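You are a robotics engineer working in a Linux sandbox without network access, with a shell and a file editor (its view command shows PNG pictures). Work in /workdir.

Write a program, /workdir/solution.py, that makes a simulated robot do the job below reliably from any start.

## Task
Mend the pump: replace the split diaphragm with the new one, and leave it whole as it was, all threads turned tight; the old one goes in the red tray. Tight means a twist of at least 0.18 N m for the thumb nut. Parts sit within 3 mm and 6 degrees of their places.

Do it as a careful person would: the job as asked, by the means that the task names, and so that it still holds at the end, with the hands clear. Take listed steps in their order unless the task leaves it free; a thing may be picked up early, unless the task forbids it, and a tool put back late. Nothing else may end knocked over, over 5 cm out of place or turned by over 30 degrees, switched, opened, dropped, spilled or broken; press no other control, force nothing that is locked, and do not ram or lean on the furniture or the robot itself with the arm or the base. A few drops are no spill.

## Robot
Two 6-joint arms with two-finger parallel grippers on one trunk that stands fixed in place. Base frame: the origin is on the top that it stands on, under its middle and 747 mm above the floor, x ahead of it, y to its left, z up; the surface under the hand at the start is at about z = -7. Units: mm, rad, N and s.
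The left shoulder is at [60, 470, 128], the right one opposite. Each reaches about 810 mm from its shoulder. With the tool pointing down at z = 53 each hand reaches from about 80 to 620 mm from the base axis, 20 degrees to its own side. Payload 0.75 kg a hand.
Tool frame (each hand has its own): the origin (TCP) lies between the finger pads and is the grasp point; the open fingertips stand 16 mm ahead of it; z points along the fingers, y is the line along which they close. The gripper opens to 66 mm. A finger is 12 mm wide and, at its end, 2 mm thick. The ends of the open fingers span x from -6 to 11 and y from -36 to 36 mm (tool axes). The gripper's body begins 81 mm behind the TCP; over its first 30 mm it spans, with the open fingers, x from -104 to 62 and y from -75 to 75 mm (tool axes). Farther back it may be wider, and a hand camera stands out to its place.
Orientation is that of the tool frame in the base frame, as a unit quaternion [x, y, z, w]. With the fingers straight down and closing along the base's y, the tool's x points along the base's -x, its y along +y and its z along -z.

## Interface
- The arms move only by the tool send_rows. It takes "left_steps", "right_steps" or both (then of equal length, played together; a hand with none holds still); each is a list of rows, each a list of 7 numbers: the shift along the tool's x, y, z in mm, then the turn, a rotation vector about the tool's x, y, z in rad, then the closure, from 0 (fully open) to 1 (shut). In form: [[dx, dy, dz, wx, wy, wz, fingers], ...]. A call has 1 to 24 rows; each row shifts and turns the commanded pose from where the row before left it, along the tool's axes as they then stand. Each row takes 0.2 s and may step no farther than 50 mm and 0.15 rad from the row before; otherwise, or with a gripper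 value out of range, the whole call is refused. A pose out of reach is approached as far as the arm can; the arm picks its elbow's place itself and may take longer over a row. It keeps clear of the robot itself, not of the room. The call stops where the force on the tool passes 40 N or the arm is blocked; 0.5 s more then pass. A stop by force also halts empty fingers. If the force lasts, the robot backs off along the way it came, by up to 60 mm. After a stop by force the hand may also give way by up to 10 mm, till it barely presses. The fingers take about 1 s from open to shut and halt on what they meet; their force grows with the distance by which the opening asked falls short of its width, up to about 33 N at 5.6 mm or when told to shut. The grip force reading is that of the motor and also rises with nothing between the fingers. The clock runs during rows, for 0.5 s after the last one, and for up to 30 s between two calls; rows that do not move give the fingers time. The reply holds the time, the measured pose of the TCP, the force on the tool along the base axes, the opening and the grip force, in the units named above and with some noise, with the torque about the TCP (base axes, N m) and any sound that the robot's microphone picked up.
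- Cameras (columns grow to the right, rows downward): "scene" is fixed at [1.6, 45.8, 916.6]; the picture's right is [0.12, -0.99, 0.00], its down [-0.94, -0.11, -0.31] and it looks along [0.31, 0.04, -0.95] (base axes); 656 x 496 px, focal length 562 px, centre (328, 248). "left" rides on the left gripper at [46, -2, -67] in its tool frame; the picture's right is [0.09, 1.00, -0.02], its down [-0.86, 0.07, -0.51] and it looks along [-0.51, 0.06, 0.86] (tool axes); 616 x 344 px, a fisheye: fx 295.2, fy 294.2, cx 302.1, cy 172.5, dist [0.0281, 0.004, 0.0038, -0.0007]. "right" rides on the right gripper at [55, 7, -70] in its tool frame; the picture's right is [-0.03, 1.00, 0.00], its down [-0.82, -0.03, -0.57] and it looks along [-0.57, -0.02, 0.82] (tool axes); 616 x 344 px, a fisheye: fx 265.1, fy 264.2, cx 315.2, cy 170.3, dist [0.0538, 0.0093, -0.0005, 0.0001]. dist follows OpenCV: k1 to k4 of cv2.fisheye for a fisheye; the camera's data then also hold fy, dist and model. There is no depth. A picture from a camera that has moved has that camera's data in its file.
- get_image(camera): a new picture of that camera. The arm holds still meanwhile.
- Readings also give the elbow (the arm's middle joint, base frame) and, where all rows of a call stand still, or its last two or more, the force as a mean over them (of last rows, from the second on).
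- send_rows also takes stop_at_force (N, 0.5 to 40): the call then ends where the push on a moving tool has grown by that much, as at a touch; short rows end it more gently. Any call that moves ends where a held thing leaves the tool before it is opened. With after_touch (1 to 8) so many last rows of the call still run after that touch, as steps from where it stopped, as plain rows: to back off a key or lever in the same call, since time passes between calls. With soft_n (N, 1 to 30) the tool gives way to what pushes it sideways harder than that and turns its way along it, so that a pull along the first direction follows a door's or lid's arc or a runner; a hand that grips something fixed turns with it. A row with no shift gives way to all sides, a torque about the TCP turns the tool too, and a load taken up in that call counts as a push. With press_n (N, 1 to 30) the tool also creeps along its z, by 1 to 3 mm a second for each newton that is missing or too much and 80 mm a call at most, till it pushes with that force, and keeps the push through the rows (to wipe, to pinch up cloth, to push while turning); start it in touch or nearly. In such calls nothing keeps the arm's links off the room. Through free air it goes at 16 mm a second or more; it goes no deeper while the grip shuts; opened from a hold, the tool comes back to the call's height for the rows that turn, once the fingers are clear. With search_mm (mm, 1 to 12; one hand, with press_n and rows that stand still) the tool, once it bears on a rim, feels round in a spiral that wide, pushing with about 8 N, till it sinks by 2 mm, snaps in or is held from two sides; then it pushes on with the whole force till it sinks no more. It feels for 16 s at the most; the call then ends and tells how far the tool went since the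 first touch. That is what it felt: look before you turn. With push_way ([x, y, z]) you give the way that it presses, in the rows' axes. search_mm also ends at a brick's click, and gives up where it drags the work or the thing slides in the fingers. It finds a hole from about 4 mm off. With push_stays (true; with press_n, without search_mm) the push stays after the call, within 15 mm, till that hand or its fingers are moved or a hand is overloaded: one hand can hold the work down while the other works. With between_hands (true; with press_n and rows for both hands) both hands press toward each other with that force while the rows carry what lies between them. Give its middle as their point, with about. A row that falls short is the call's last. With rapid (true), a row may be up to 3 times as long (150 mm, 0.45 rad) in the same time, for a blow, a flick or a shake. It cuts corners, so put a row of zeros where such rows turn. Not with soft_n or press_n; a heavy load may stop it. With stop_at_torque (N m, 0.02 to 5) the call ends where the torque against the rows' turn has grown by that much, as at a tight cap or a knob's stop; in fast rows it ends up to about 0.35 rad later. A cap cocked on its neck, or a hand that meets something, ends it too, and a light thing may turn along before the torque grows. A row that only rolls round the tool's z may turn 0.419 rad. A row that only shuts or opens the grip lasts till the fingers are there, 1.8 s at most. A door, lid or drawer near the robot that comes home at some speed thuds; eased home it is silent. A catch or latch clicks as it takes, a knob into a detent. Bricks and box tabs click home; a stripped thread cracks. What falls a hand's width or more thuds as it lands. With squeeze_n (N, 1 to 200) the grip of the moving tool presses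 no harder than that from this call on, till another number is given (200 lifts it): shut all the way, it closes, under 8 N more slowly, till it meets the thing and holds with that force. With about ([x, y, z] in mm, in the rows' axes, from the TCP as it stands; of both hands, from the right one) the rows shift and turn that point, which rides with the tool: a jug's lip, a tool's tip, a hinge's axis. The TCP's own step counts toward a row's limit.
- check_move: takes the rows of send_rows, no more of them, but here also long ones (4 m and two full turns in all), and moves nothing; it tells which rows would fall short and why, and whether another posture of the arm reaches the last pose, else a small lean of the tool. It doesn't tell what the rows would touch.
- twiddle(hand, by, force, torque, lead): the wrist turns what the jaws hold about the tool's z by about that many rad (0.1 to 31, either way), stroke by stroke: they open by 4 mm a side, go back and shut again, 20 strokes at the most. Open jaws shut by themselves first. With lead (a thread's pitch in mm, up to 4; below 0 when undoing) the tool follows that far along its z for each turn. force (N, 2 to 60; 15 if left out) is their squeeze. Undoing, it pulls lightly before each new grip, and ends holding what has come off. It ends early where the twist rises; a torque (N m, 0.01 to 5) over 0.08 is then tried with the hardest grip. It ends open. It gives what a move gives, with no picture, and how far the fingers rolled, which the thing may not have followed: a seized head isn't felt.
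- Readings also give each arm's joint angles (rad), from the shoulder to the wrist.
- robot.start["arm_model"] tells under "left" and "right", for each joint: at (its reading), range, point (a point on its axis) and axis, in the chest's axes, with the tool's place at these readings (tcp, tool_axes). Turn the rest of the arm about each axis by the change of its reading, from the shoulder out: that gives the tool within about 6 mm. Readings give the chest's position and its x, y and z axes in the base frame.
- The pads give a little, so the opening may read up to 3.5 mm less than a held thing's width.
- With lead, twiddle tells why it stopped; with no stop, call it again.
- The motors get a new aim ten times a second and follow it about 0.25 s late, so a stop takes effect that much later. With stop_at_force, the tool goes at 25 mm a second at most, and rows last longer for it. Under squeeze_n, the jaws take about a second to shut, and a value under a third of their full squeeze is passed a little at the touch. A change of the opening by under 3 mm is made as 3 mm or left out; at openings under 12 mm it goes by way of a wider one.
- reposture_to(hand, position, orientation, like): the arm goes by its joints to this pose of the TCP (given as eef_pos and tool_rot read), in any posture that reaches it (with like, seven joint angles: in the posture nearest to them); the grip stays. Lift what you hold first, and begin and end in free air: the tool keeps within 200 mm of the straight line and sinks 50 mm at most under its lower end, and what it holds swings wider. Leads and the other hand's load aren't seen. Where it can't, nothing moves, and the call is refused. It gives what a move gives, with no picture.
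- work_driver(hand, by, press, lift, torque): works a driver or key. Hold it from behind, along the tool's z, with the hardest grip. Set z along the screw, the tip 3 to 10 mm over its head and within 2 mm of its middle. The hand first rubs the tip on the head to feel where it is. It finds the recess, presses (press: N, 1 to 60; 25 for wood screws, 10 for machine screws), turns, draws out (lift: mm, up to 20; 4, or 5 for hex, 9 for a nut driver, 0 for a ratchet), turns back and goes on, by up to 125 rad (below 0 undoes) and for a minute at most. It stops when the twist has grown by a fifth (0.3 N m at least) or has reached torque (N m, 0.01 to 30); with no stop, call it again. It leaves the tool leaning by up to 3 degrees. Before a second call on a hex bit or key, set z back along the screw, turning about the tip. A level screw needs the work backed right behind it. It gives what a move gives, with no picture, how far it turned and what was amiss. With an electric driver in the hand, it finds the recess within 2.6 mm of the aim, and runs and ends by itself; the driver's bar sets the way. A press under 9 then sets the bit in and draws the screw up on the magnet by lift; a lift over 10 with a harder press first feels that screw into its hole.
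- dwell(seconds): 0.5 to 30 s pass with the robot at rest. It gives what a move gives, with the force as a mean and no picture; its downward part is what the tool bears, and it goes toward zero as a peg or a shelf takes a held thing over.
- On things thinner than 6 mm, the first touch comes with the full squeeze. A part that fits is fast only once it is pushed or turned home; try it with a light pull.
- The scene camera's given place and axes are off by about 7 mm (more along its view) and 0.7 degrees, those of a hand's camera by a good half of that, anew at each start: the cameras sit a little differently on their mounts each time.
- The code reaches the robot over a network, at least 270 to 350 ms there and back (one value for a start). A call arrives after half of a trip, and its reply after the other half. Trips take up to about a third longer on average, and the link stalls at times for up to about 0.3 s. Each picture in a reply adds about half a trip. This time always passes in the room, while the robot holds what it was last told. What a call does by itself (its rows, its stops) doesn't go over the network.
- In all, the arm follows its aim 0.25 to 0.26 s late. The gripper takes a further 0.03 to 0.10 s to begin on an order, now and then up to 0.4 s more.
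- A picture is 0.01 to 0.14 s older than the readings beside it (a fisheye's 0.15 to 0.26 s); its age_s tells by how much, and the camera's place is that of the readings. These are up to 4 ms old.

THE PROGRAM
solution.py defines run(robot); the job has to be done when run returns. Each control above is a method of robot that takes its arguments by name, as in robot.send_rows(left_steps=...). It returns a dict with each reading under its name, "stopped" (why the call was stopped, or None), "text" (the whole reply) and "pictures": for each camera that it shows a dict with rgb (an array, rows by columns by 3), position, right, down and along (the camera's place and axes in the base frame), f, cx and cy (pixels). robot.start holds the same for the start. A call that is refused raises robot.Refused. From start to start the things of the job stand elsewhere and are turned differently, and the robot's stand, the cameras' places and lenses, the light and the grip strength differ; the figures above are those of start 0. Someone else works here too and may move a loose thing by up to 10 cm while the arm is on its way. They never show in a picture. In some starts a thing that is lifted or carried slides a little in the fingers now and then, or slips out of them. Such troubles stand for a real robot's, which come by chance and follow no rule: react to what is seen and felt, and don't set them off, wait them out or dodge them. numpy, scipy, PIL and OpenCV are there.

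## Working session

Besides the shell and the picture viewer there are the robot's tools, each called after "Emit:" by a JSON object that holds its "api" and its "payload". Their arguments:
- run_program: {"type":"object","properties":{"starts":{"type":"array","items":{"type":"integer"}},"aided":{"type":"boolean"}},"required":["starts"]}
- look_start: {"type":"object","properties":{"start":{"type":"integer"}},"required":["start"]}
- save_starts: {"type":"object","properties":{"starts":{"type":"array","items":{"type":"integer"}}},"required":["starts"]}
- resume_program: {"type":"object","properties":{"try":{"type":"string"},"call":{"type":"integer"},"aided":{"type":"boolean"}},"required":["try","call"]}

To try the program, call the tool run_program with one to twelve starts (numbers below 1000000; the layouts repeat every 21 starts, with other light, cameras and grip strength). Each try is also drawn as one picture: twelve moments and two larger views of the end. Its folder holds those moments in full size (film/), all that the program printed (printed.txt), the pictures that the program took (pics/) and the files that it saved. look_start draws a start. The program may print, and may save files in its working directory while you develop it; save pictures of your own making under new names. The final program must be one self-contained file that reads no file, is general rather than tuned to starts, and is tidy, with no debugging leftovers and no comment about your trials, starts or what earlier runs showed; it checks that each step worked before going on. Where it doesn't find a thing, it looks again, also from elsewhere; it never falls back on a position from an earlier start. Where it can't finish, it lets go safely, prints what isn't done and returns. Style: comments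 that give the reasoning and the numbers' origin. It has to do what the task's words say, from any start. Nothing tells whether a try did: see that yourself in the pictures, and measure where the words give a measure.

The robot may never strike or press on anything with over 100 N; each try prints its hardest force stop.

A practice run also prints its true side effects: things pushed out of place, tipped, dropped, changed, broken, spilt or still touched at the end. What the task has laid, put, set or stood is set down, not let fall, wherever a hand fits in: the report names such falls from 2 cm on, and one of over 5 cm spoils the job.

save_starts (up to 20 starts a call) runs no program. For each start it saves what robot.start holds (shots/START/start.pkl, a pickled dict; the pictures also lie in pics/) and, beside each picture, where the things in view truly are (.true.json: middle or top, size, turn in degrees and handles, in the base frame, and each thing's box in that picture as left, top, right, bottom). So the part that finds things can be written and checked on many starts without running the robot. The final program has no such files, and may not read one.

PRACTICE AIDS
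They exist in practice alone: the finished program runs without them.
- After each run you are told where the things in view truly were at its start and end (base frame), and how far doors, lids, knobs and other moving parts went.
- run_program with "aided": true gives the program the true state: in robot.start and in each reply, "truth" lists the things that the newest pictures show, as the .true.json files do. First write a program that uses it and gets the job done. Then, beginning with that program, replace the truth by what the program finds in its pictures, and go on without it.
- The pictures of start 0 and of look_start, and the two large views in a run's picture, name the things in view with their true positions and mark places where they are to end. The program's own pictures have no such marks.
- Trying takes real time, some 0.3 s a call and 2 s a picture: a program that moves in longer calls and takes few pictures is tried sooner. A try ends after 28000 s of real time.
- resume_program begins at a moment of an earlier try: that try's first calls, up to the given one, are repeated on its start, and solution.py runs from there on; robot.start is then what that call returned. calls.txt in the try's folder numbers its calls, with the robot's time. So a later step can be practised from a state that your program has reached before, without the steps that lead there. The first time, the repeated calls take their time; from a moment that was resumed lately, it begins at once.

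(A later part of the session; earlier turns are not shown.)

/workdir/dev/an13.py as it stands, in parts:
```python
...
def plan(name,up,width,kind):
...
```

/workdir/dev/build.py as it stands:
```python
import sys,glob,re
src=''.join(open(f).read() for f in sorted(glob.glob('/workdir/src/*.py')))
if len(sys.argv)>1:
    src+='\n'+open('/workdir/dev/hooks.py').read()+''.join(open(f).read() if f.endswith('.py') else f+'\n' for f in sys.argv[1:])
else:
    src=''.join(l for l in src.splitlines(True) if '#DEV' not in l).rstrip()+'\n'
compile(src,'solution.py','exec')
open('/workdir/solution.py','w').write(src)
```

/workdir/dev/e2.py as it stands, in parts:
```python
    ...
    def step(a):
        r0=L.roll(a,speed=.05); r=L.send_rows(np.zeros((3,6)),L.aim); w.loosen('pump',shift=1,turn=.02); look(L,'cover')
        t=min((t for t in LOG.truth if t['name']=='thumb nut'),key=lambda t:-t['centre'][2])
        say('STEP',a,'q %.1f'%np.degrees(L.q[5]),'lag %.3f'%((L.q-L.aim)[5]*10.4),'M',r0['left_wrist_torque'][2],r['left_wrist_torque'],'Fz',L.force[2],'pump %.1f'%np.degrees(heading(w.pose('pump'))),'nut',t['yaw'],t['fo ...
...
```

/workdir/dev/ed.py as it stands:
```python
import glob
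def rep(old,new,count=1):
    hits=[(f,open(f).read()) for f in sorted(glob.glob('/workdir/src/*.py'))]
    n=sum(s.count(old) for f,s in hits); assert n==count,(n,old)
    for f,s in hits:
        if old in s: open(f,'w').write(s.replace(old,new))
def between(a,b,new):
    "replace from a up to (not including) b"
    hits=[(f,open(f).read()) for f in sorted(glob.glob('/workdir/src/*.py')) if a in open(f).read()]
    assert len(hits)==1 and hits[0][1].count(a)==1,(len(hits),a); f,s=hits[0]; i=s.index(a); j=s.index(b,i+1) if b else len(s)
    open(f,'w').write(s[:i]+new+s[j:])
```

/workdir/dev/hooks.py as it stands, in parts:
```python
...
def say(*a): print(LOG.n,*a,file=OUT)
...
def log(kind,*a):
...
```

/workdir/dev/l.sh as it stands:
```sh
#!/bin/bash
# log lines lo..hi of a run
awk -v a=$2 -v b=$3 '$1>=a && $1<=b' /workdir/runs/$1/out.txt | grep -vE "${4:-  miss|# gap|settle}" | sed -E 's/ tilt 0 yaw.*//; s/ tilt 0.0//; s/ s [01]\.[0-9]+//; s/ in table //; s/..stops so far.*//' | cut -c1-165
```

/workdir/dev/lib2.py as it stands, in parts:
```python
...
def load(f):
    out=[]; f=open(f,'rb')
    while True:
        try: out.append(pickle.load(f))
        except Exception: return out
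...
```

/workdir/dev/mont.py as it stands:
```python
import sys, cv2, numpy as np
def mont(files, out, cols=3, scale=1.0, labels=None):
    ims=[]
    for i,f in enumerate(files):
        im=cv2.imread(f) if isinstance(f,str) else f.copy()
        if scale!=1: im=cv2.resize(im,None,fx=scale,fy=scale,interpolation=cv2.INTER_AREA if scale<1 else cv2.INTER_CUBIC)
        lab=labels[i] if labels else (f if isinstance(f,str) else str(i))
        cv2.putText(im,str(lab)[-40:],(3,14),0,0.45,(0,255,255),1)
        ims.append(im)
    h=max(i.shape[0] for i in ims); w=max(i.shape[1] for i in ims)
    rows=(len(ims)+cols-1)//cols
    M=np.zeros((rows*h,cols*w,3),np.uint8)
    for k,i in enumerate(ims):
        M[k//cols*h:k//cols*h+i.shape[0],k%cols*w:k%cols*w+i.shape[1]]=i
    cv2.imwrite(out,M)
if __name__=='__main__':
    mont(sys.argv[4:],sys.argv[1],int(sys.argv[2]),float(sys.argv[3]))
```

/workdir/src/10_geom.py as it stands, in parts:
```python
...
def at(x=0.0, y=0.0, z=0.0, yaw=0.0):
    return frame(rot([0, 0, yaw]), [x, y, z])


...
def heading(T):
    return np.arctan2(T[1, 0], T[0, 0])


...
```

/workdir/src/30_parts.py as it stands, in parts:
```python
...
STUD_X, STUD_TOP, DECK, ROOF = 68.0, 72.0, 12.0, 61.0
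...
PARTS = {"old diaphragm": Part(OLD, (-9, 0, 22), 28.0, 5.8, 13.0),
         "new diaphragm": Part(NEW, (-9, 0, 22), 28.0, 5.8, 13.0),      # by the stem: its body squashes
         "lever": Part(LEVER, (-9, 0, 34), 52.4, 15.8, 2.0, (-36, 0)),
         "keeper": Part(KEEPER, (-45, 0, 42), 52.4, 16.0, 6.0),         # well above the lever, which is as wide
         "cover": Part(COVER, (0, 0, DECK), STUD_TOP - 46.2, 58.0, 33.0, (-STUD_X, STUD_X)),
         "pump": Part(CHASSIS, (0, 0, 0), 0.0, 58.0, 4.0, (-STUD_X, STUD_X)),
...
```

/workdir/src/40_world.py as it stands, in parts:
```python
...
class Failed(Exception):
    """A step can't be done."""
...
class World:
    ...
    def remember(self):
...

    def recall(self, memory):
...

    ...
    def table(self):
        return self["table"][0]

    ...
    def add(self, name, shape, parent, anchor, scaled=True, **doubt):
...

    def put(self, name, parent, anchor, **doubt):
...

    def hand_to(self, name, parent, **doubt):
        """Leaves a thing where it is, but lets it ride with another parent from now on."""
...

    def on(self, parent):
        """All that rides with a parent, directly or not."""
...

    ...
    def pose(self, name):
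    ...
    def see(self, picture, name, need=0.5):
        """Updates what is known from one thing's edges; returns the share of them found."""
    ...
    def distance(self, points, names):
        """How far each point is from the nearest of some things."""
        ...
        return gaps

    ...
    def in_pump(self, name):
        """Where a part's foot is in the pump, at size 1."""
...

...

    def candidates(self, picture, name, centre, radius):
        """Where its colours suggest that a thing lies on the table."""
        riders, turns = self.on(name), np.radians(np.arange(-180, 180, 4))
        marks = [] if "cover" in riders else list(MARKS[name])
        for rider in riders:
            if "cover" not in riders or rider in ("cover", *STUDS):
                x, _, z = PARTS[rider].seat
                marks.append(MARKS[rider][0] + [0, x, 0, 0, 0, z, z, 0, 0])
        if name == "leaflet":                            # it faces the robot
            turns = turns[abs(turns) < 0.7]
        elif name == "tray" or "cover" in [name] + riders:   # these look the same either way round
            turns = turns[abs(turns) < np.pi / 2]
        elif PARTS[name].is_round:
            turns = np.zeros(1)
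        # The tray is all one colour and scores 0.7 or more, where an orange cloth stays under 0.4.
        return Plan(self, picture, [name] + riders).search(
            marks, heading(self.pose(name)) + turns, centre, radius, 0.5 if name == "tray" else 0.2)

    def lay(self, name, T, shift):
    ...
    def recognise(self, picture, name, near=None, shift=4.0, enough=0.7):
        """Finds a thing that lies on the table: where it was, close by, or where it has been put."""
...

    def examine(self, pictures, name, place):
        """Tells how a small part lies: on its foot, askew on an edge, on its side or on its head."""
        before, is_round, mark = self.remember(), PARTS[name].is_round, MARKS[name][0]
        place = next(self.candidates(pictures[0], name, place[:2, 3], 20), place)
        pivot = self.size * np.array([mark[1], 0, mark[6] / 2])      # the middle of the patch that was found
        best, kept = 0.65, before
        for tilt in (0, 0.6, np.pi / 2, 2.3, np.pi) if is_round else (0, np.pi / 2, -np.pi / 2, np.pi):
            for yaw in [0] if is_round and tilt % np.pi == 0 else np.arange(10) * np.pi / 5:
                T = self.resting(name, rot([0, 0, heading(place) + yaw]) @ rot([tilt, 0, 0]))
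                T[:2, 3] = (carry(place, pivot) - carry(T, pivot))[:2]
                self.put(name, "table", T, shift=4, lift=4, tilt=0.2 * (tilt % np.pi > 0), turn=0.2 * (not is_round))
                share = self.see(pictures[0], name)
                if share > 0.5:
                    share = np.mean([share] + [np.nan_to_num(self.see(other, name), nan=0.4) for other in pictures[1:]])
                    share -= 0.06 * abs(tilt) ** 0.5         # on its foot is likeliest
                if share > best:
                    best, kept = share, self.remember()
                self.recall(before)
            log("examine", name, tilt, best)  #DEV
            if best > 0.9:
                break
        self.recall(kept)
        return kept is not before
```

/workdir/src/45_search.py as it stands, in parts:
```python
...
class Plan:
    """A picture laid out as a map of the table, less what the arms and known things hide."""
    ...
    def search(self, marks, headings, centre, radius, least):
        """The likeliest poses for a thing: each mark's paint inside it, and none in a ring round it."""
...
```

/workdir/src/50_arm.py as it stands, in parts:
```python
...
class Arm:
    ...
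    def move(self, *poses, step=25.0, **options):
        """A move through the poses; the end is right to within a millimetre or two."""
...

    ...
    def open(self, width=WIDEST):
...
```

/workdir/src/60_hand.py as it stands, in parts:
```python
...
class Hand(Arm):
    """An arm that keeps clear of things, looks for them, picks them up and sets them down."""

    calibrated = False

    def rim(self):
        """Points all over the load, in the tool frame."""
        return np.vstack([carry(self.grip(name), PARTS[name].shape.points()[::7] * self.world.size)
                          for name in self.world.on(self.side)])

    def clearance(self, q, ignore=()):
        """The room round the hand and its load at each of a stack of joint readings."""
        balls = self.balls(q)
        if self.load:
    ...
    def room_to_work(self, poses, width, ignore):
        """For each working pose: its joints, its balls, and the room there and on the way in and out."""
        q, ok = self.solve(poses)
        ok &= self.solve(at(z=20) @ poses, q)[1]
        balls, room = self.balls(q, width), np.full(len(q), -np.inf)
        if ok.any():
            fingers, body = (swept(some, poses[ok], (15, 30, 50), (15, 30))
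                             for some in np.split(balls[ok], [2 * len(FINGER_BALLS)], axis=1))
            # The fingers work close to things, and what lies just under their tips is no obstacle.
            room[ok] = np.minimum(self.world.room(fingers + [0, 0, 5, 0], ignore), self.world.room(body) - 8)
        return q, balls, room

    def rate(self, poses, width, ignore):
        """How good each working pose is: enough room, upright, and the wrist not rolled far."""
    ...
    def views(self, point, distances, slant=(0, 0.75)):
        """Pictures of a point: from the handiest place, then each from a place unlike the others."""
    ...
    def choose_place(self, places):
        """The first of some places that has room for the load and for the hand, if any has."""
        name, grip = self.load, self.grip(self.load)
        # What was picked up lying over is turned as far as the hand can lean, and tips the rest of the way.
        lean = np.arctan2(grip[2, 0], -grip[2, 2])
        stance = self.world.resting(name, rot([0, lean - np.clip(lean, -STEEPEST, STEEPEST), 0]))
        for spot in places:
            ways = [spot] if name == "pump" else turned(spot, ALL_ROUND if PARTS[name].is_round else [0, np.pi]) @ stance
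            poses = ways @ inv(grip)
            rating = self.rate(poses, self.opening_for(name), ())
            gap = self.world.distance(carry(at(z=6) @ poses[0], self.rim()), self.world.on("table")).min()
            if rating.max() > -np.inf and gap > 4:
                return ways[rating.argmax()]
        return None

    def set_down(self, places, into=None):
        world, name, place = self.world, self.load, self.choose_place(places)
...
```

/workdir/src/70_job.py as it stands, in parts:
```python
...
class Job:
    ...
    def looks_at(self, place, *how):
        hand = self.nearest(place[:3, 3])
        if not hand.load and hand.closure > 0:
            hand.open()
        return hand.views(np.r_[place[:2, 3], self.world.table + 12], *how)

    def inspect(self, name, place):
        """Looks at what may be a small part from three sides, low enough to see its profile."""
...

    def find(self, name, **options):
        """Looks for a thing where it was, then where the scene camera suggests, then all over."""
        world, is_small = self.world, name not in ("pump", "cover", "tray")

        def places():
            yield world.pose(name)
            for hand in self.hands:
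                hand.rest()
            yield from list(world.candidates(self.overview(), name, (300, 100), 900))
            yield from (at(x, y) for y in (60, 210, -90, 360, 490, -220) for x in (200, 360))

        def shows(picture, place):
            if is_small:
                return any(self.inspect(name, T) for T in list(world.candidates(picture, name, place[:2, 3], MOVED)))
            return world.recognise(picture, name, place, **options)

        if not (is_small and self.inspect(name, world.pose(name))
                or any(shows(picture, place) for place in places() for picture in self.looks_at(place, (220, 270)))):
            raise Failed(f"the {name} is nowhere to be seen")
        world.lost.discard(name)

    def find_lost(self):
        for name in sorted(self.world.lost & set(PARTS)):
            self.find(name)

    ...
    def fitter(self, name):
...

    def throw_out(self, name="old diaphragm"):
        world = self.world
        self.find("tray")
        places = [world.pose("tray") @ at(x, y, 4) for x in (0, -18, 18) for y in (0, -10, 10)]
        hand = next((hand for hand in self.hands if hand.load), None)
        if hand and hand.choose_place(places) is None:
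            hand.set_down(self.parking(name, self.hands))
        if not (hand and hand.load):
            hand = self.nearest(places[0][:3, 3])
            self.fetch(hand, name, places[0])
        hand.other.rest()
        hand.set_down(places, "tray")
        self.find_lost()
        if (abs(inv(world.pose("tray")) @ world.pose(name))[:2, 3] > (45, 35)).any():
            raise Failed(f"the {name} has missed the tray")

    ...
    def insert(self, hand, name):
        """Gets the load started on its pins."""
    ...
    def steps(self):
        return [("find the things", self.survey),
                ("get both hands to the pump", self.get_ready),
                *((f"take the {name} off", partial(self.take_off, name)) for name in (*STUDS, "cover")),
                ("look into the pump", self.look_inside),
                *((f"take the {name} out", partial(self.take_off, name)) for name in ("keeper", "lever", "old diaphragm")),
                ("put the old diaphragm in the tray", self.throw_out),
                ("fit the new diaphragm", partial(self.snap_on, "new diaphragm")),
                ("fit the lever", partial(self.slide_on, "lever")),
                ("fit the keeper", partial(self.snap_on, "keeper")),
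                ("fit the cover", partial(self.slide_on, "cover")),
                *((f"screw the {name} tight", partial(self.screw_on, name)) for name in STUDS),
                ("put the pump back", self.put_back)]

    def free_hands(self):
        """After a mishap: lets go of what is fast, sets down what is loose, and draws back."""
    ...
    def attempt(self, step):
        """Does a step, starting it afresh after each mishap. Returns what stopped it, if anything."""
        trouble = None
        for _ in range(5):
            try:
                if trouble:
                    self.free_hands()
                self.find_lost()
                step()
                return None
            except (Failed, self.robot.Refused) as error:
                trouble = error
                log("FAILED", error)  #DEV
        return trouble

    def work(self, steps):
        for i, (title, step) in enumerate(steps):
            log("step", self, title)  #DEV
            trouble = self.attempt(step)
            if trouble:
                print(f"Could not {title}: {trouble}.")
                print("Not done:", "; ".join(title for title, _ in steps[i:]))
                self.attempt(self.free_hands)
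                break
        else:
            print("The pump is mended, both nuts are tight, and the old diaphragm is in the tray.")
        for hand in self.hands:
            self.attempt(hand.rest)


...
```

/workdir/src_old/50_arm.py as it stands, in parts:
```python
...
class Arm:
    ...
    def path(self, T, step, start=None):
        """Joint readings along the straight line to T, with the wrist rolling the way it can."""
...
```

```bash
cd /workdir && cat > /tmp/e.py <<'E'
import sys; sys.path.insert(0,'/workdir/dev')
from ed import *
rep('''    def candidates(self, picture, name, centre, radius):
        """Where its colours suggest that a thing lies on the table."""''','''    def candidates(self, picture, name, centre, radius, level=0.0):
        """Where its colours suggest that a thing lies: on the table or, at some level, on the pump."""''')
rep('''        return Plan(self, picture, [name] + riders).search(
            marks, heading(self.pose(name)) + turns, centre, radius, 0.5 if name == "tray" else 0.2)
''','''        plan = Plan(self, picture, [name] + riders + (["pump"] + self.on("pump") if level else []))
        return plan.search(np.add(marks, [0, 0, 0, 0, 0, level, level, 0, 0]), heading(self.pose(name)) + turns,
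                           centre, radius, 0.5 if name == "tray" else 0.2)
''')
rep('''    def examine(self, pictures, name, place):''','''    def on_pins(self, pictures, name):
        """Whether a part is on its pins in the pump, at whatever height."""
        before, part = self.remember(), PARTS[name]
        best, kept = 0.65, before
        for height in np.linspace(part.seat[2], part.entry, 3):
            self.put(name, "pump", at(*part.seat[:2], height), shift=1, lift=2, tilt=0.05, turn=0.02 * (not part.is_round))
            share = np.mean([np.nan_to_num(self.see(picture, name), nan=0.4) for picture in pictures])
            if share > best:
                best, kept = share, self.remember()
            self.recall(before)
        self.recall(kept)
        log("on pins", name, best, self.in_pump(name))  #DEV
        if kept is not before and np.hypot(*(self.in_pump(name) - part.seat)[:2]) > 3:
            self.hand_to(name, "table", shift=1, lift=1, tilt=0.05)      # it merely lies there
        return kept is not before

    def examine(self, pictures, name, place, level=0.0):''')
rep('place[:2, 3], 20), place)','place[:2, 3], 20, level), place)')
rep('''                self.put(name, "table", T, shift=4, lift=4, tilt=0.2 * (tilt % np.pi > 0), turn=0.2 * (not is_round))
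''','''                self.put(name, "table", at(z=level) @ T, shift=4, lift=4, tilt=0.2 * (tilt % np.pi > 0),
                         turn=0.2 * (not is_round))
''')
rep('''    def find(self, name, **options):
''','''    def search_pump(self, name):
        """Looks for a part that was last known at the pump: on its pins, or loose on roof or deck."""
        world, seat = self.world, self.world.seat(name)
        if world.distance(world.pose(name)[None, :3, 3], ["pump"])[0] > 60:
            return False
        pictures = list(self.fitter(name).views(seat[:3, 3], (170, 170, 180), (0.4, 0.9)))
        if not sum(world.recognise(picture, "pump") for picture in pictures):
            return False
        level = world.size * (ROOF if "cover" in world.on("pump") else DECK)
        places = [] if name == "cover" else list(world.candidates(pictures[0], name, seat[:2, 3], 80, level))
        return world.on_pins(pictures, name) or any(world.examine(pictures, name, T, level) for T in places)

    def find(self, name, **options):
''')
rep('''        if not (is_small and self.inspect(name, world.pose(name))
                or any(shows(picture, place) for place in places() for picture in self.looks_at(place, (220, 270)))):
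            raise Failed(f"the {name} is nowhere to be seen")
        world.lost.discard(name)
''','''        found = (name not in ("pump", "tray") and self.search_pump(name)
                 or is_small and self.inspect(name, world.pose(name))
                 or any(shows(picture, place) for place in places() for picture in self.looks_at(place, (220, 270))))
        if found or name in world.on("pump"):             # what is nowhere else has not left the pump
            world.lost.discard(name)
        if not found:
            raise Failed(f"the {name} is nowhere to be seen")
''')
rep('sorted(self.world.lost & set(PARTS)):','sorted(self.world.lost & set(PARTS), reverse=True):      # the pump first')
rep('''        return q, balls, room

''','''        for failed in self.mishaps:                       # another posture may do better
            room = np.where(abs(q - failed).max(1) < 0.3, np.minimum(room, 2.2), room)
        return q, balls, room

''')
rep('''    calibrated = False
''','''    calibrated = False
    mishaps = ()                   # the joint readings at which the present step has gone wrong
''')
between('''        trouble = None
        for _ in range(5):''','''    def work(''','''        troubles = []
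        for hand in self.hands:
            hand.mishaps = ()
        while len(troubles) < 8 and all(troubles.count(trouble) < 5 for trouble in troubles):
            try:
                if troubles:
                    self.free_hands()
                self.find_lost()
                return step()
            except (Failed, self.robot.Refused) as error:
                log("FAILED", error)  #DEV
                troubles.append(str(error))
                if "nowhere" not in troubles[-1]:         # the step's part may be anywhere now
                    self.world.lost.update(getattr(step, "args", ()))
                for hand in self.hands:
                    hand.mishaps += (hand.q,)
        return troubles[-1]

''')
rep('''                return step()
''','''                step()
                return None
''')
rep('def throw_out(self, name="old diaphragm"):','def throw_out(self, name):')
rep('"put the old diaphragm in the tray", self.throw_out)','"put the old diaphragm in the tray", partial(self.throw_out, "old diaphragm"))')
E
python3 /tmp/e.py; python3 dev/build.py "MAXFAIL=6"
```

```text
(no output)
```

```bash
cd /workdir && cat > /tmp/e.py <<'E'
import sys; sys.path.insert(0,'/workdir/dev')
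from ed import *
rep('hand.views(np.r_[place[:2, 3], self.world.table + 12], *how)','hand.views(place[:3, 3] + [0, 0, 12], *how)')
rep('list(self.fitter(name).views(seat[:3, 3], (170, 170, 180), (0.4, 0.9)))','list(self.looks_at(seat, (170, 170, 180), (0.4, 0.9)))')
E
python3 /tmp/e.py; cat > dev/p_drop.py <<'E'
_dc=Hand.draw_clear; DROPPED=set()
def dc(self):
    key=(self.load,sys._getframe(1).f_locals.get('in_pump'))
    if sys._getframe(1).f_code.co_name=='lift' and key not in DROPPED and self.load!='pump':
        DROPPED.add(key); say('# DROP',*key); self.open(self.width+7); self.move(at(z=15)@self.pose); self.open(0)
    _dc(self)
Hand.draw_clear=dc
_lg=log
def log(kind,*a):
    _lg(kind,*a)
    if kind=='FAILED' and 'nowhere' in str(a[0]): raise Halt
E
python3 dev/build.py "MAXFAIL=22" dev/p_drop.py
```

```text
(no output)
```

Emit:
{"api": "run_program", "payload": {"starts": [22,10,12], "aided": true}}

```text
start 22: the program ran to its end; ended at 1200 s after 548 calls; force stops 0; side effects: none; picture: runs/047_start22/film.png
truly, at the start (base frame, mm): air pump middle [193.0, 204.0, 32.0], turned -52.0 degrees; pump cover middle [197.0, 199.0, 33.0], turned -52.0 degrees; new diaphragm middle [204.0, 479.0, 8.0], turned 135.0 degrees; thumb nut middle [156.0, 252.0, 63.0], turned 58.0 degrees; thumb nut middle [238.0, 147.0, 65.0], turned 143.0 degrees; scrap top [213.0, -28.0, 1.0], turned 173.0 degrees; teal t-shirt middle [290.0, -323.0, 32.0], its own corners (two of the hem, then the upper outer ends) [[311.0, -385.0, -2.0], [267.0, -331.0, -2.0], [307.0, -218.0, -2.0], [331.0, -301.0, -2.0]], the middle of its top edge [313.0, -309.0, 74.0], 17% lying open; air pump leaflet middle [472.0, 240.0, 130.0], turned -103.0 degrees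; spares board middle [309.0, 401.0, 1.0], turned -122.0 degrees; orange towel middle [356.0, 656.0, 18.0], its own corners [[263.0, 670.0, -2.0], [300.0, 578.0, -2.0], [364.0, 535.0, 0.0], [452.0, 724.0, -2.0]], 23% lying open; sponge filter leaflet middle [447.0, -890.0, 130.0], turned -93.0 degrees
truly, at the end (base frame, mm): air pump middle [209.0, 84.0, 32.0], turned -19.0 degrees; pump cover middle [215.0, 83.0, 33.0], turned -20.0 degrees; new diaphragm middle [204.0, 479.0, 8.0], turned 135.0 degrees; thumb nut middle [152.0, 104.0, 68.0], turned 28.0 degrees; thumb nut middle [278.0, 60.0, 65.0], turned 175.0 degrees; scrap top [213.0, -28.0, 1.0], turned 173.0 degrees; orange towel middle [356.0, 656.0, 18.0], its own corners [[263.0, 670.0, -2.0], [300.0, 578.0, -2.0], [364.0, 535.0, 0.0], [452.0, 724.0, -2.0]], 23% lying open; spares board middle [309.0, 401.0, 1.0], turned -122.0 degrees; teal t-shirt middle [290.0, -323.0, 32.0], its own corners (two of the hem, then the upper outer ends) [[311.0, -385.0, -2.0], [267.0, -331.0, -2.0], [307.0, -218.0, -2.0], [331.0, -301.0, -2.0]], the middle of its top edge [313.0, -309.0, 74.0], 17% lying open; air pump leaflet middle [472.0, 240.0, 130.0], turned -103.0 degrees; red tray middle [213.0, -28.0, 7.0], turned 173.0 degrees
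169 the near nut slipped out of the fingers
202 the left arm was stopped: stopped in row 7 (left hand): the held thing left the tool; the commanded pose is now the measured one
238 the right arm was stopped: stopped in row 5 (right hand): the held thing left the tool; the commanded pose is now the measured one
548 the near nut is nowhere to be seen
halted

start 10: the program ran to its end; ended at 1874 s after 869 calls; force stops 1, the hardest at 40 N; side effects: none; picture: runs/047_start10/film.png
truly, at the start (base frame, mm): 
truly, at the end (base frame, mm): air pump middle [228.0, 128.0, 29.0], turned -96.0 degrees; magnet arm middle [228.0, 132.0, 34.0], turned -96.0 degrees; pump cover middle [275.0, 344.0, 18.0], turned -120.0 degrees; new diaphragm middle [228.0, 131.0, 26.0], turned -64.0 degrees; arm keeper middle [495.0, 148.0, 3.0], turned -9.0 degrees; thumb nut middle [108.0, 157.0, 1.0], turned -11.0 degrees; thumb nut middle [117.0, -10.0, 1.0], turned 139.0 degrees; split diaphragm middle [295.0, -103.0, 10.0], turned -55.0 degrees; scrap top [303.0, -104.0, -1.0], turned -119.0 degrees; teal t-shirt middle [320.0, -399.0, 30.0], its own corners (two of the hem, then the upper outer ends) [[334.0, -462.0, -4.0], [296.0, -404.0, -4.0], [349.0, -296.0, -4.0], [363.0, -381.0, -4.0]], the middle of its top edge [344.0, -387.0, 72.0], 17% lying open; orange towel middle [496.0, 566.0, 16.0], its own corners [[406.0, 591.0, -4.0], [432.0, 495.0, -4.0], [491.0, 445.0, -2.0], [600.0, 624.0, -4.0]], 23% lying open; temple leaflet middle [209.0, -944.0, 128.0], turned -100.0 degrees; sponge filter leaflet middle [411.0, -979.0, 128.0], turned -100.0 degrees
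156 the near nut slipped out of the fingers
345 the far nut slipped out of the fingers
418 the cover slipped out of the fingers
476 the keeper slipped out of the fingers
534 the lever slipped out of the fingers
590 the old diaphragm slipped out of the fingers
652 the new diaphragm slipped out of the fingers
709 the lever slipped out of the fingers
751 the keeper slipped out of the fingers
805 the left arm was stopped: stopped in row 4 (left hand): the force on the tool passed its limit at 40 N (the readings are from after the stop); the commanded pose is now the measured one
833 the right hand can't get at the keeper
840 the right hand can't get at the keeper
847 the right hand can't get at the keeper
854 the right hand can't get at the keeper
861 the right hand can't get at the keeper
Could not fit the keeper: the right hand can't get at the keeper.
Not done: fit the keeper; fit the cover; screw the near nut tight; screw the far nut tight; put the pump back

start 12: the program ran to its end; ended at 1386 s after 617 calls; force stops 0; side effects: none; picture: runs/047_start12/film.png
truly, at the start (base frame, mm): air pump middle [269.0, 51.0, 38.0], turned -11.0 degrees; pump cover middle [275.0, 49.0, 38.0], turned -11.0 degrees; new diaphragm middle [265.0, 330.0, 20.0], turned -111.0 degrees; thumb nut middle [204.0, 63.0, 71.0], turned -11.0 degrees; thumb nut middle [346.0, 36.0, 72.0], turned -167.0 degrees; scrap top [237.0, -82.0, 4.0], turned -74.0 degrees; air pump leaflet middle [488.0, 203.0, 132.0], turned -94.0 degrees; red tray middle [237.0, -82.0, 11.0], turned -74.0 degrees; spares board middle [275.0, 359.0, 4.0], turned -115.0 degrees; teal t-shirt middle [324.0, -380.0, 35.0], its own corners (two of the hem, then the upper outer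 ends) [[346.0, -441.0, 1.0], [301.0, -389.0, 1.0], [340.0, -275.0, 1.0], [364.0, -358.0, 1.0]], the middle of its top edge [346.0, -366.0, 76.0], 17% lying open
truly, at the end (base frame, mm): air pump middle [257.0, 46.0, 38.0], turned -8.0 degrees; pump cover middle [264.0, 45.0, 38.0], turned -8.0 degrees; new diaphragm middle [265.0, 330.0, 20.0], turned -111.0 degrees; thumb nut middle [191.0, 55.0, 77.0], turned -105.0 degrees; thumb nut middle [335.0, 35.0, 72.0], turned -169.0 degrees; scrap top [237.0, -82.0, 4.0], turned -74.0 degrees; orange towel middle [375.0, 599.0, 21.0], its own corners [[283.0, 612.0, 1.0], [321.0, 521.0, 0.0], [386.0, 479.0, 2.0], [470.0, 669.0, 0.0]], 23% lying open; spares board middle [275.0, 359.0, 4.0], turned -115.0 degrees; teal t-shirt middle [324.0, -380.0, 35.0], its own corners (two of the hem, then the upper outer ends) [[346.0, -441.0, 1.0], [301.0, -389.0, 1.0], [340.0, -275.0, 1.0], [364.0, -358.0, 1.0]], the middle of its top edge [346.0, -366.0, 76.0], 17% lying open; red tray middle [237.0, -82.0, 11.0], turned -74.0 degrees; air pump leaflet middle [488.0, 203.0, 132.0], turned -94.0 degrees
153 the near nut slipped out of the fingers
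188 the left arm was stopped: stopped in row 6 (left hand): the held thing left the tool; the commanded pose is now the measured one
220 the left arm was stopped: stopped in row 6 (left hand): the held thing left the tool; the commanded pose is now the measured one
255 the left arm was stopped: stopped in row 7 (left hand): the held thing left the tool; the commanded pose is now the measured one
287 the right arm was stopped: stopped in row 6 (right hand): the held thing left the tool; the commanded pose is now the measured one
617 the near nut is nowhere to be seen
halted
```

```bash
cd /workdir && bash dev/l.sh 047_start12 148 222 "  miss|# gap|settle|search|see (far|cover)|reach_for|back_off|team" | cut -c1-170 | awk '{k=$1 $2 $3 $4} k!=p||$2!="see"{print} {p=k}'; python3 dev/mont.py view/a.jpg 3 0.55 $(ls runs/047_start12/ov/*.jpg | awk -F/ '$4>"0153" && $4<"0197"' | tail -9)
```

```text
148 323.2s l send_rows<roll 8 [206.3  65.1  88.9] F [-0.3  3.1  1.7] Mz 0.01 w 25.2 hold 16.5  
149 325.6s l send_rows<move 8 [205.7  66.4 104.2] F [-0.7  1.  -4.2] Mz 0.04 w 25.2 hold 16.3  
150    see near nut 1.00 |u| 0.3 at [204.9  66.5  85.7] yaw -64.5 tilt 0.7 in left [ 0.6  0.  18.4] | err [2.9 1.4 0.6]
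150 # DROP near nut True
151 327.8s l send_rows<open 2 [205.3  66.4 104.3] F [-0.6  3.3 -5.7] Mz 0.03 w 32.2 hold 16.7  
152 329.3s l send_rows<move 3 [203.5  67.3 117.9] F [ 0.5 -0.6 -3.7] Mz -0.01 w 32.2 hold 16.3  
153 331.1s l send_rows<open 2 [203.5  67.3 117.9] F [ 0.  0. -4.] Mz 0.01 w 0.0 hold 16.6  
153 # FAILED the near nut slipped out of the fingers
154 333.6s l send_rows<move 8 [202.3  65.  178.2] F [-0.4  3.5 -5.2] Mz 0.01 w 0.0 hold 16.9  
155 335.6s r send_rows<press 5 [344.5  32.4  95. ] F [ 0.5 -0.3  2.1] Mz -0.05 w 0.0   
156 338.2s r send_rows<move 8 [354.5  18.8 154.4] F [-0.9  0.   1.4] Mz 0.01 w 0.0   
157 340.4s l send_rows<open 2 [202.2  65.  178.2] F [-0.5  1.4 -4.3] Mz -0.03 w 65.5   
158 342.2s l send_rows<go 4 [204.5  77.3 176.7] F [  4.1 -10.3   2.6] Mz 0.02 w 65.5   
160 346.8s l send_rows<go 15 [218.9  66.4 171.3] F [-4.7  9.6 -4.2] Mz 0.09 w 65.5   
162 351.7s l send_rows<go 17 [194.3  30.8 173.2] F [-1.5  9.3 -4.4] Mz 0.0 w 65.5   
163    see near nut 0.89 |u| 2.1 at [206.7  64.6  68.7] yaw -11.2 tilt 0.4 in pump [-67.7  -0.4  64.8] | err [ 2.7  0.6 -1.4]
163 # on pins near nut 0.89 [-68.1  -0.1  66. ]
164 364.0s l send_rows<go 24 [379.6 325.3 246.5] F [ 9.8 -5.5  5.2] Mz -0.03 w 65.5   
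165 369.7s l send_rows<go 24 [262.9 582.5 220.5] F [5.7 4.1 4.3] Mz -0.05 w 65.5   
166 371.0s l send_rows<go 2 [262.6 582.5 219.2] F [ 0.2  1.4 -2.1] Mz 0.01 w 65.5   
167 372.3s r send_rows<open 2 [354.6  18.9 154.2] F [ 0.1 -0.1  0.9] Mz 0.04 w 0.0   
168 373.8s r send_rows<go 3 [357.1  16.3 165.2] F [10.8 15.9  4.9] Mz 0.04 w 0.0   
169    see near nut nan |u| 0.0 at [206.4  65.1  69.8] yaw -11.2 tilt 0.6 in pump [-68.1  -0.1  66. ] | err [ 2.5  1.1 -0.3]
170 376.5s r send_rows<move 6 [350.3  27.6 119. ] F [-4.9 -7.1 -1.9] Mz 0.02 w 0.0   
171    see near nut nan |u| 0.0 at [206.6  65.   69.6] yaw -11.3 tilt 0.6 in pump [-68.1  -0.1  66. ] | err [ 2.7  1.1 -0.5]
172 379.1s r send_rows<move 6 [345.6  32.1  95.3] F [ 0.9  0.2 -2.5] Mz -0.06 w 0.0   
173 380.8s r send_rows<move 4 [345.5  32.9  94.6] F [6.7 7.1 7.9] Mz 0.09 w 0.0   
174 382.8s r send_rows<press 5 [345.6  32.7  94.5] F [-4.8 -6.4 12.1] Mz -0.07 w 0.0   
175 384.4s l send_rows<open 2 [262.5 582.4 218.9] F [ 1.5  0.5 -0.7] Mz -0.02 w 42.3 hold 11.9  
176 390.1s l send_rows<go 24 [327.3 201.4 170.5] F [-6.2  6.4 -2.4] Mz 0.01 w 42.3 hold 11.9  
177 393.0s l send_rows<go 10 [208.1  68.5 152.7] F [-2.6  7.2 -2.1] Mz -0.02 w 42.3 hold 12.5  
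178    see near nut 0.91 |u| 0.5 at [206.5  65.2  69.5] yaw -11.3 tilt 0.6 in pump [-68.1  -0.   66. ] | err [ 2.6  1.2 -0.5]
179 395.6s l send_rows<move 6 [207.5  66.1 108.3] F [-0.7  1.4  1.6] Mz 0.04 w 42.3 hold 11.3  
180    see near nut 0.85 |u| 0.7 at [206.5  65.2  69.6] yaw -11.6 tilt 0.6 in pump [-68.1  -0.   66.1] | err [ 2.6  1.2 -0.5]
181 398.3s l send_rows<move 6 [207.3  65.5  86.8] F [-1.7  3.4  0.4] Mz 0.01 w 42.3 hold 12.1  
182 400.8s l send_rows<home_in 8 [206.8  64.9  87.4] F [ 2.4 -5.3  4.3] Mz -0.01 w 42.3 hold 12.5  
183 402.1s l send_rows<open 2 [206.7  64.9  87.1] F [ 2.5 -6.   3.2] Mz -0.01 w 42.3 hold 12.9  
184 403.3s l send_rows<roll 2 [207.   65.2  87.1] F [ 0.   1.6 -0.3] Mz -0.02 w 42.3 hold 12.9  
185    see near nut 0.78 |u| 0.4 at [206.7  65.2  69.7] yaw -11.6 in pump [-67.9  -0.   66.2] | err [ 2.7  1.2 -0.4]
186 406.5s l send_rows<home_in 8 [207.4  64.4  88.4] F [ 2.2 -4.8  2.6] Mz -0.01 w 42.3 hold 12.7  
186 # spin 0.0 2.9 5.23
187 408.1s l send_rows<open 2 [207.3  64.3  88.4] F [ 0.7 -1.4  0.3] Mz -0.02 w 24.8 hold 13.1  
188 410.5s l send_rows<roll 8 [219.3  69.7  88.2] F [-0.2  1.9 -0.8] Mz 0.05 w 0.0 hold 2.0 stopped in row 6 (left hand): the held thing left the tool; the commanded
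188 # FAILED the left arm was stopped: stopped in row 6 (left hand): the held thing left the tool; the commanded pose is now the measured one
189 413.0s l send_rows<move 8 [218.3  69.7 148.7] F [ 1.   0.7 -4.3] Mz 0.02 w 0.0   
190 415.5s r send_rows<move 8 [354.2  18.4 154.8] F [ -8.3 -10.5  -4.2] Mz -0.06 w 0.0   
191 417.6s l send_rows<open 2 [218.3  69.7 148.7] F [ 1.3 -0.7 -2.9] Mz 0.01 w 66.1   
192 419.5s l send_rows<go 4 [214.8  75.  175.4] F [ 0.4 -1.6 -2.5] Mz 0.0 w 66.1   
194 423.8s l send_rows<go 14 [215.4  56.8 170.6] F [-4.1  8.3 -4.2] Mz 0.07 w 66.1   
196 426.7s l send_rows<go 7 [187.5   9.9 161.9] F [ 0.8 -5.9  3.8] Mz 0.04 w 66.1   
197    see near nut 0.97 |u| 3.8 at [203.   59.6  70.4] yaw -9.8 in pump [-68.1  -0.1  66.8] | err [3.  1.6 0.3]
197 # on pins near nut 0.95 [-69.   -1.   65.9]
198 439.1s l send_rows<go 24 [383.2 373.3 269.8] F [10.3 -3.4  6. ] Mz -0.02 w 66.1   
199 443.9s l send_rows<go 20 [259.8 579.8 216.1] F [4.7 3.3 1.2] Mz -0.07 w 66.1   
200 445.2s r send_rows<open 2 [354.6  18.4 155. ] F [ -8.3 -11.4  -4.7] Mz -0.07 w 0.0   
201 446.7s r send_rows<go 3 [356.6  16.5 165.4] F [ 3.   5.3 -0.6] Mz -0.05 w 0.0   
202    see near nut nan |u| 0.0 at [202.8  58.9  69.5] yaw -9.2 tilt 1.0 in pump [-69.   -1.   65.9] | err [ 2.9  0.8 -0.5]
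203 449.6s r send_rows<move 7 [348.7  26.4 122.2] F [ -9.1 -12.4  -3.7] Mz -0.03 w 0.0   
204    see near nut nan |u| 0.0 at [202.6  59.   69.4] yaw -9.2 tilt 1.0 in pump [-68.9  -1.   65.9] | err [ 2.7  0.9 -0.7]
205 452.6s r send_rows<move 7 [343.5  33.4  99. ] F [1.9 2.4 1.7] Mz 0.04 w 0.0   
206 454.7s r send_rows<move 6 [343.   32.6  94.3] F [11.4 14.2  5.6] Mz 0.12 w 0.0   
207 456.6s r send_rows<press 5 [343.   32.3  94.1] F [10.5 15.4 21.5] Mz 0.07 w 0.0   
208 458.3s l send_rows<open 2 [260.  579.6 215.9] F [ 1.9  0.4 -1. ] Mz 0.0 w 43.0 hold 22.0  
209 464.0s l send_rows<go 24 [327.3 195.8 168.4] F [-6.4  6.3 -3.4] Mz 0.03 w 43.0 hold 21.6  
210 466.9s l send_rows<go 10 [204.9  60.6 150.6] F [-3.3  7.8 -4. ] Mz 0.06 w 43.0 hold 21.6  
211    see near nut 0.87 |u| 0.4 at [202.8  59.3  69.3] yaw -9.3 tilt 1.0 in pump [-68.9  -1.   66. ] | err [ 2.9  1.3 -0.7]
212 469.8s l send_rows<move 6 [205.5  58.9 108.7] F [ 1.5 -4.6  3. ] Mz -0.02 w 43.0 hold 21.1  
213    see near nut 0.89 |u| 1.2 at [202.8  59.1  69.3] yaw -9.2 tilt 0.9 in pump [-68.9  -1.1  66. ] | err [ 2.8  1.  -0.7]
214 472.5s l send_rows<move 6 [203.7  59.3  86.9] F [ 1.7 -3.5  2.2] Mz -0.01 w 43.0 hold 21.7  
215 475.0s l send_rows<home_in 8 [203.4  59.7  89.9] F [-1.4  5.2 -0.1] Mz 0.01 w 43.0 hold 22.0  
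216 476.3s l send_rows<open 2 [203.4  59.8  89.9] F [-0.3  5.4 -0.4] Mz 0.03 w 43.0 hold 21.6  
217 477.6s l send_rows<roll 2 [203.7  58.7  90. ] F [ 2.  -2.1  1.9] Mz 0.01 w 43.0 hold 21.0  
218    see near nut 0.82 |u| 3.0 at [203.3  59.3  69.4] yaw -9.1 in pump [-68.2  -0.5  66.1] | err [ 3.3  1.3 -0.6]
218 # spin 0.0 2.9 5.12
219 479.8s l send_rows<open 2 [203.2  58.5  89.9] F [ 1.9 -4.4  4.9] Mz 0.03 w 24.8 hold 22.1  
220 482.4s l send_rows<roll 8 [213.6  63.1  90. ] F [-1.7  1.7 -0.6] Mz 0.05 w 0.0 hold 4.9 stopped in row 6 (left hand): the held thing left the tool; the commanded
220 # FAILED the left arm was stopped: stopped in row 6 (left hand): the held thing left the tool; the commanded pose is now the measured one
221 484.9s l send_rows<move 8 [213.8  63.7 150.9] F [-0.9  1.8 -3.9] Mz -0.02 w 0.0   
222 487.5s r send_rows<move 8 [350.7  18.7 156.2] F [-7.3 -9.8 -3.6] Mz -0.06 w 0.0   
```

View /workdir/view/a.jpg

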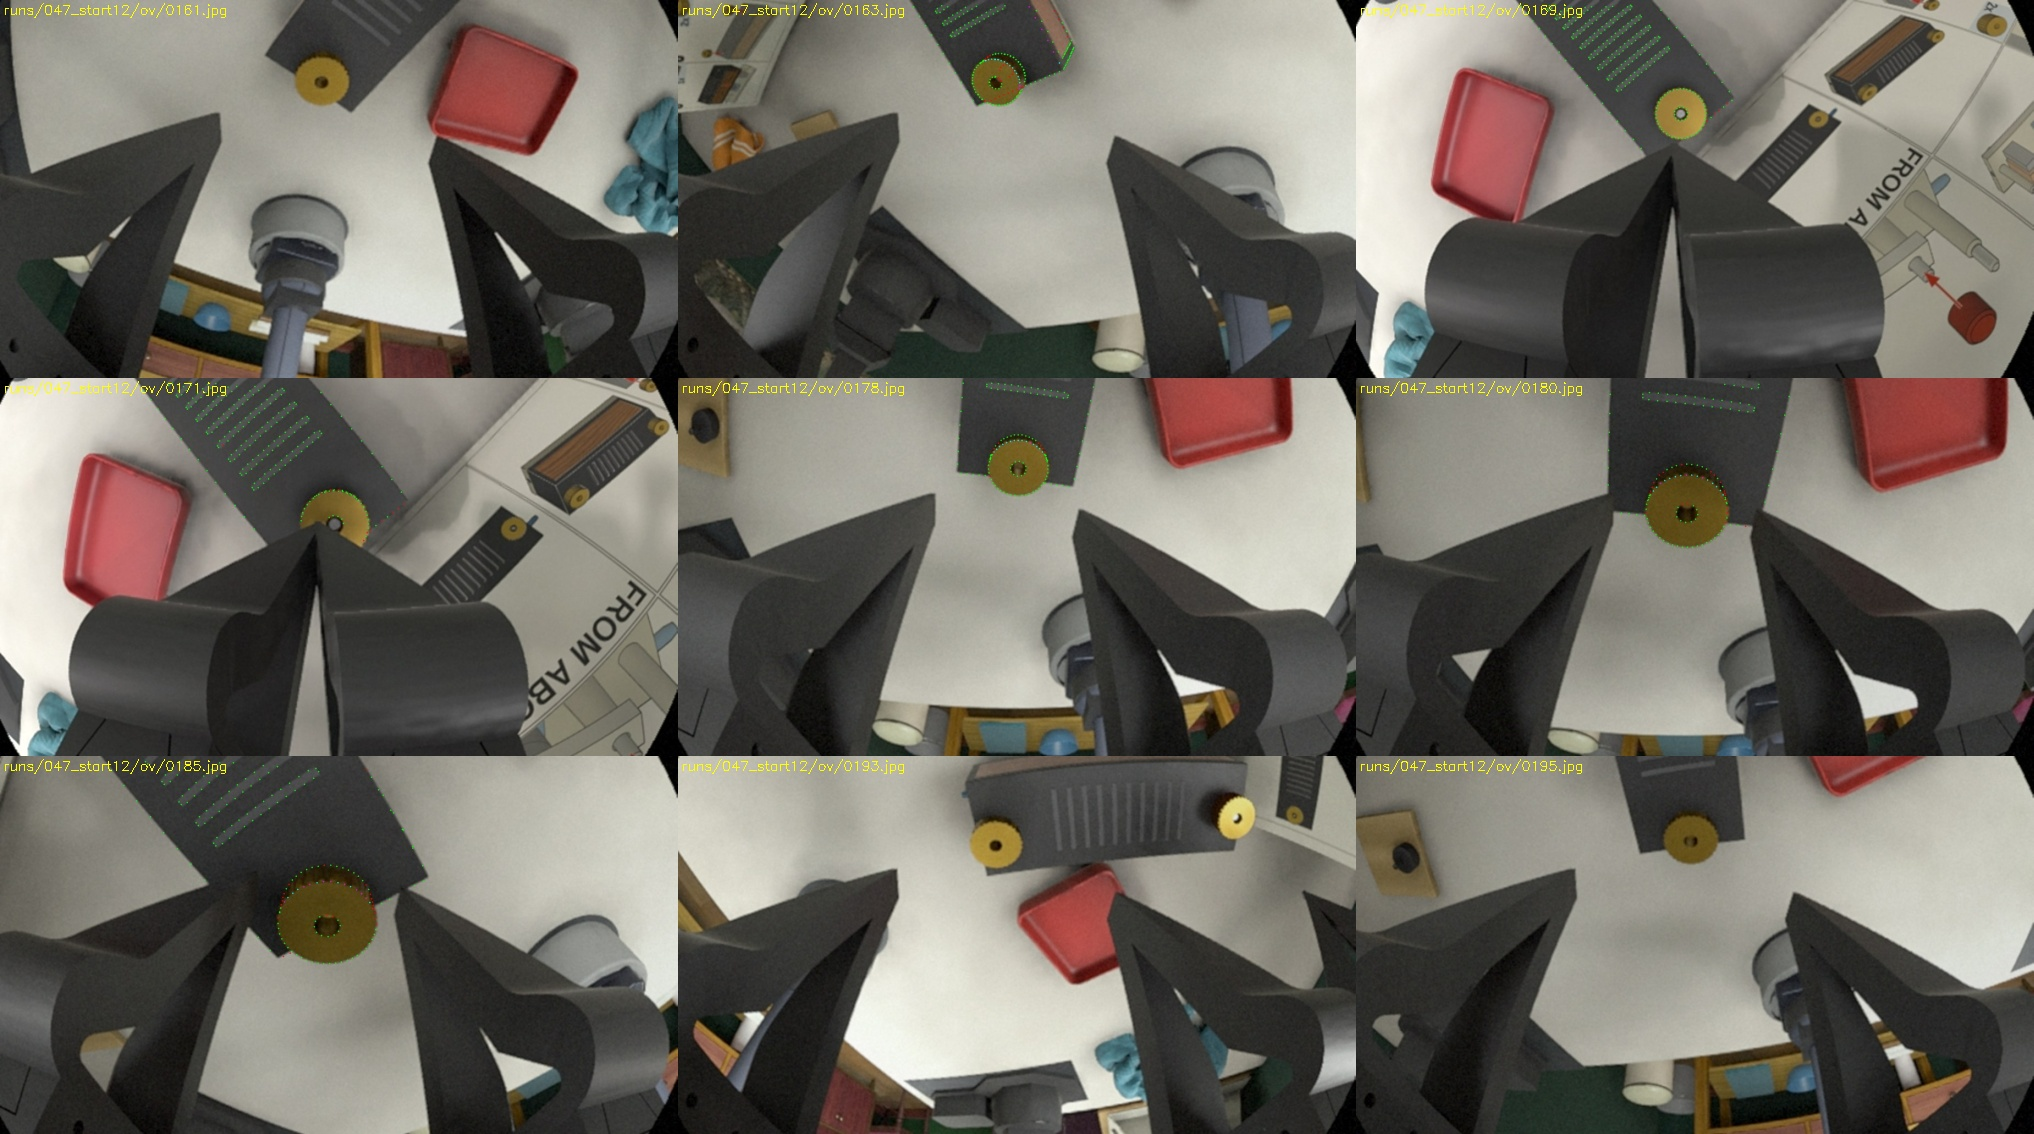

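```bash
cd /workdir/dev && cat > t.py <<'E'
from lib2 import *
def show(run,lo,hi,xy):
    print(run); L=load(f'/workdir/runs/{run}/log.pkl'); last=None
    for n,kw,r in L:
        if not lo<=r['n']<=hi: continue
        if n=='get_image':
            for t in r.get('truth') or []:
                if t['name']=='thumb nut' and np.linalg.norm(np.array(t['centre'][:2])-xy)<35:
                    s=(t['centre'],t['yaw'],t['tilt'])
                    if s!=last: print('  ',r['n'],*s)
                    last=s
        elif n=='send_rows':
            for k in ('left','right'):
                a=np.array(kw.get(k+'_steps',[[0]*7]))
                if abs(a[:,5].sum())>.5 and abs(a[:,:5]).max()==0 and a[0,6]==1: print(r['n'],k,'roll',-a[:,5].sum().round(1),'w',r[k+'_grip_width'],'Mz',r[k+'_wrist_torque'][2],(r['stopped'] or '')[:18])
show('047_start12',128,300,(200,60)); show('047_start22',150,250,(150,104)); show('045_start8',275,376,(293,110)); show('047_start10',140,200,(235,185))
E
python3 t.py
```

```text
047_start12
   128 [204.0, 64.0, 77.0] 150.0 0
130 left roll 2.9 w 25.2 Mz -0.05 
134 left roll 2.9 w 25.5 Mz -0.01 
   137 [204.0, 64.0, 77.0] 121.0 0
139 left roll 2.9 w 25.2 Mz -0.03 
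143 left roll 2.9 w 25.2 Mz -0.01 
   146 [204.0, 64.0, 77.0] 93.0 0
148 left roll 2.9 w 25.2 Mz 0.01 
   150 [202.0, 65.0, 92.0] -101.0 0
   159 [204.0, 64.0, 77.0] -99.0 0
   185 [204.0, 64.0, 77.0] -100.0 0
188 left roll 2.9 w 0.0 Mz 0.05 stopped in row 6 (
   193 [200.0, 58.0, 77.0] -97.0 0
220 left roll 2.9 w 0.0 Mz 0.05 stopped in row 6 (
   225 [195.0, 50.0, 77.0] -93.0 0
255 left roll 3.0 w 0.0 Mz 0.08 stopped in row 7 (
   260 [191.0, 39.0, 77.0] -88.0 0
287 right roll 3.2 w 0.0 Mz 0.01 stopped in row 6 (
   293 [191.0, 55.0, 77.0] -105.0 0
047_start22
   152 [154.0, 102.0, 68.0] -162.0 0
154 left roll 3.3 w 23.0 Mz 0.01 
   157 [155.0, 101.0, 68.0] 27.0 0
159 left roll 3.3 w 23.0 Mz -0.01 
   162 [154.0, 101.0, 68.0] -144.0 0
164 left roll 3.3 w 23.4 Mz 0.01 
   166 [153.0, 102.0, 83.0] 44.0 1
   175 [155.0, 102.0, 68.0] 40.0 0
202 left roll 3.4 w 0.0 Mz 0.0 stopped in row 7 (
   207 [148.0, 88.0, 68.0] 46.0 0
238 right roll 3.6 w 0.0 Mz 0.02 stopped in row 5 (
   244 [152.0, 104.0, 68.0] 28.0 0
045_start8
   277 [291.0, 115.0, 59.0] -93.0 0
279 left roll 4.2 w 21.7 Mz -0.01 
   282 [291.0, 115.0, 60.0] 146.0 0
284 left roll 4.2 w 21.4 Mz -0.09 
   287 [291.0, 115.0, 61.0] 25.0 0
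289 left roll 4.2 w 21.4 Mz 0.01 
   299 [291.0, 115.0, 61.0] -94.0 0
   308 [291.0, 114.0, 61.0] -94.0 0
   310 [291.0, 115.0, 61.0] -94.0 0
317 left roll 4.3 w 21.7 Mz -0.09 
   320 [291.0, 116.0, 61.0] 148.0 0
322 left roll 4.2 w 21.7 Mz -0.04 
   329 [291.0, 115.0, 61.0] 26.0 0
   338 [291.0, 115.0, 62.0] 26.0 1
   344 [291.0, 115.0, 62.0] 26.0 0
347 left roll 4.3 w 0.0 Mz -0.02 stopped in row 6 (
   353 [294.0, 104.0, 61.0] 18.0 0
370 left roll 4.3 w 21.4 Mz -0.03 
   373 [294.0, 104.0, 61.0] -96.0 0
375 left roll 4.3 w 21.7 Mz -0.03 
047_start10
142 left roll 2.9 w 22.4 Mz -0.01 
147 left roll 2.9 w 21.9 Mz -0.02 
151 left roll 2.9 w 22.4 Mz 0.04 
188 left roll 5.5 w 18.8 Mz 0.04 
194 left roll 5.4 w 22.2 Mz -0.02 
199 left roll 5.5 w 22.0 Mz -0.02 
```

```bash
cd /workdir && bash dev/l.sh 047_start22 240 250 "  miss|# gap|settle|reach_for|back_off|team" | cut -c1-150 | head -60; grep -E "on pins" runs/047*/out.txt
```

```text
240 523.9s r send_rows<move 8 [149.4  83.8 139.5] F [ 2.3 21.6  3.8] Mz -0.02 w 0.0   
241 526.0s l send_rows<open 2 [299.4  75.4 139.8] F [-0.1 -0.4 -2.5] Mz -0.01 w 65.9   
242 532.0s l send_rows<go 24 [215.6 161.7 161. ] F [ 6.8 -4.3 -0.3] Mz -0.18 w 65.9   
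243 533.5s l send_rows<go 3 [184.4 165.5 151.9] F [ 5.9 -4.9  1. ] Mz -0.21 w 65.9   
245 535.6s l send_rows<go 3 [181.8 163.6 147.2] F [-1.4  3.8  0.5] Mz 0.03 w 65.9   
247 542.9s r send_rows<go 24 [ 410.3 -347.9  234.7] F [9.2 3.9 4.2] Mz 0.0 w 0.0   
248 547.2s r send_rows<go 17 [ 258.8 -583.1  224.8] F [ 5.4 -2.7  3.3] Mz 0.0 w 0.0   
249 553.0s l send_rows<go 24 [ 78.8 131.2 146.9] F [ -2.6 -10.    1.4] Mz 0.13 w 65.9   
250 555.3s l send_rows<go 7 [ 56.1 128.7 148. ] F [-1.6 -4.2 -1.6] Mz -0.08 w 65.9   
runs/047_start10/out.txt:166 # on pins near nut 0.9 [-68.   -0.1  66.1]
runs/047_start10/out.txt:355 # on pins far nut 0.93 [69.4  0.2 65.9]
runs/047_start10/out.txt:426 # on pins cover 0.98 [-1.   0.2 11.6]
runs/047_start10/out.txt:486 # on pins keeper 0.99 [-45.4  -0.   43. ]
runs/047_start10/out.txt:542 # on pins lever 0.96 [-9.5 -0.3 33.7]
runs/047_start10/out.txt:600 # on pins old diaphragm 1.16 [-9.   0.  23.6]
runs/047_start10/out.txt:813 # on pins keeper 0.65 [-45.   0.  42.]
runs/047_start12/out.txt:163 # on pins near nut 0.89 [-68.1  -0.1  66. ]
runs/047_start12/out.txt:197 # on pins near nut 0.95 [-69.   -1.   65.9]
runs/047_start12/out.txt:229 # on pins near nut 0.94 [-69.4   0.6  66.4]
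runs/047_start12/out.txt:264 # on pins near nut 0.93 [-69.5  -0.5  66.5]
runs/047_start22/out.txt:179 # on pins near nut 0.95 [-67.5  -0.8  65.4]
runs/047_start22/out.txt:211 # on pins near nut 0.91 [-68.   -0.2  65.3]
```

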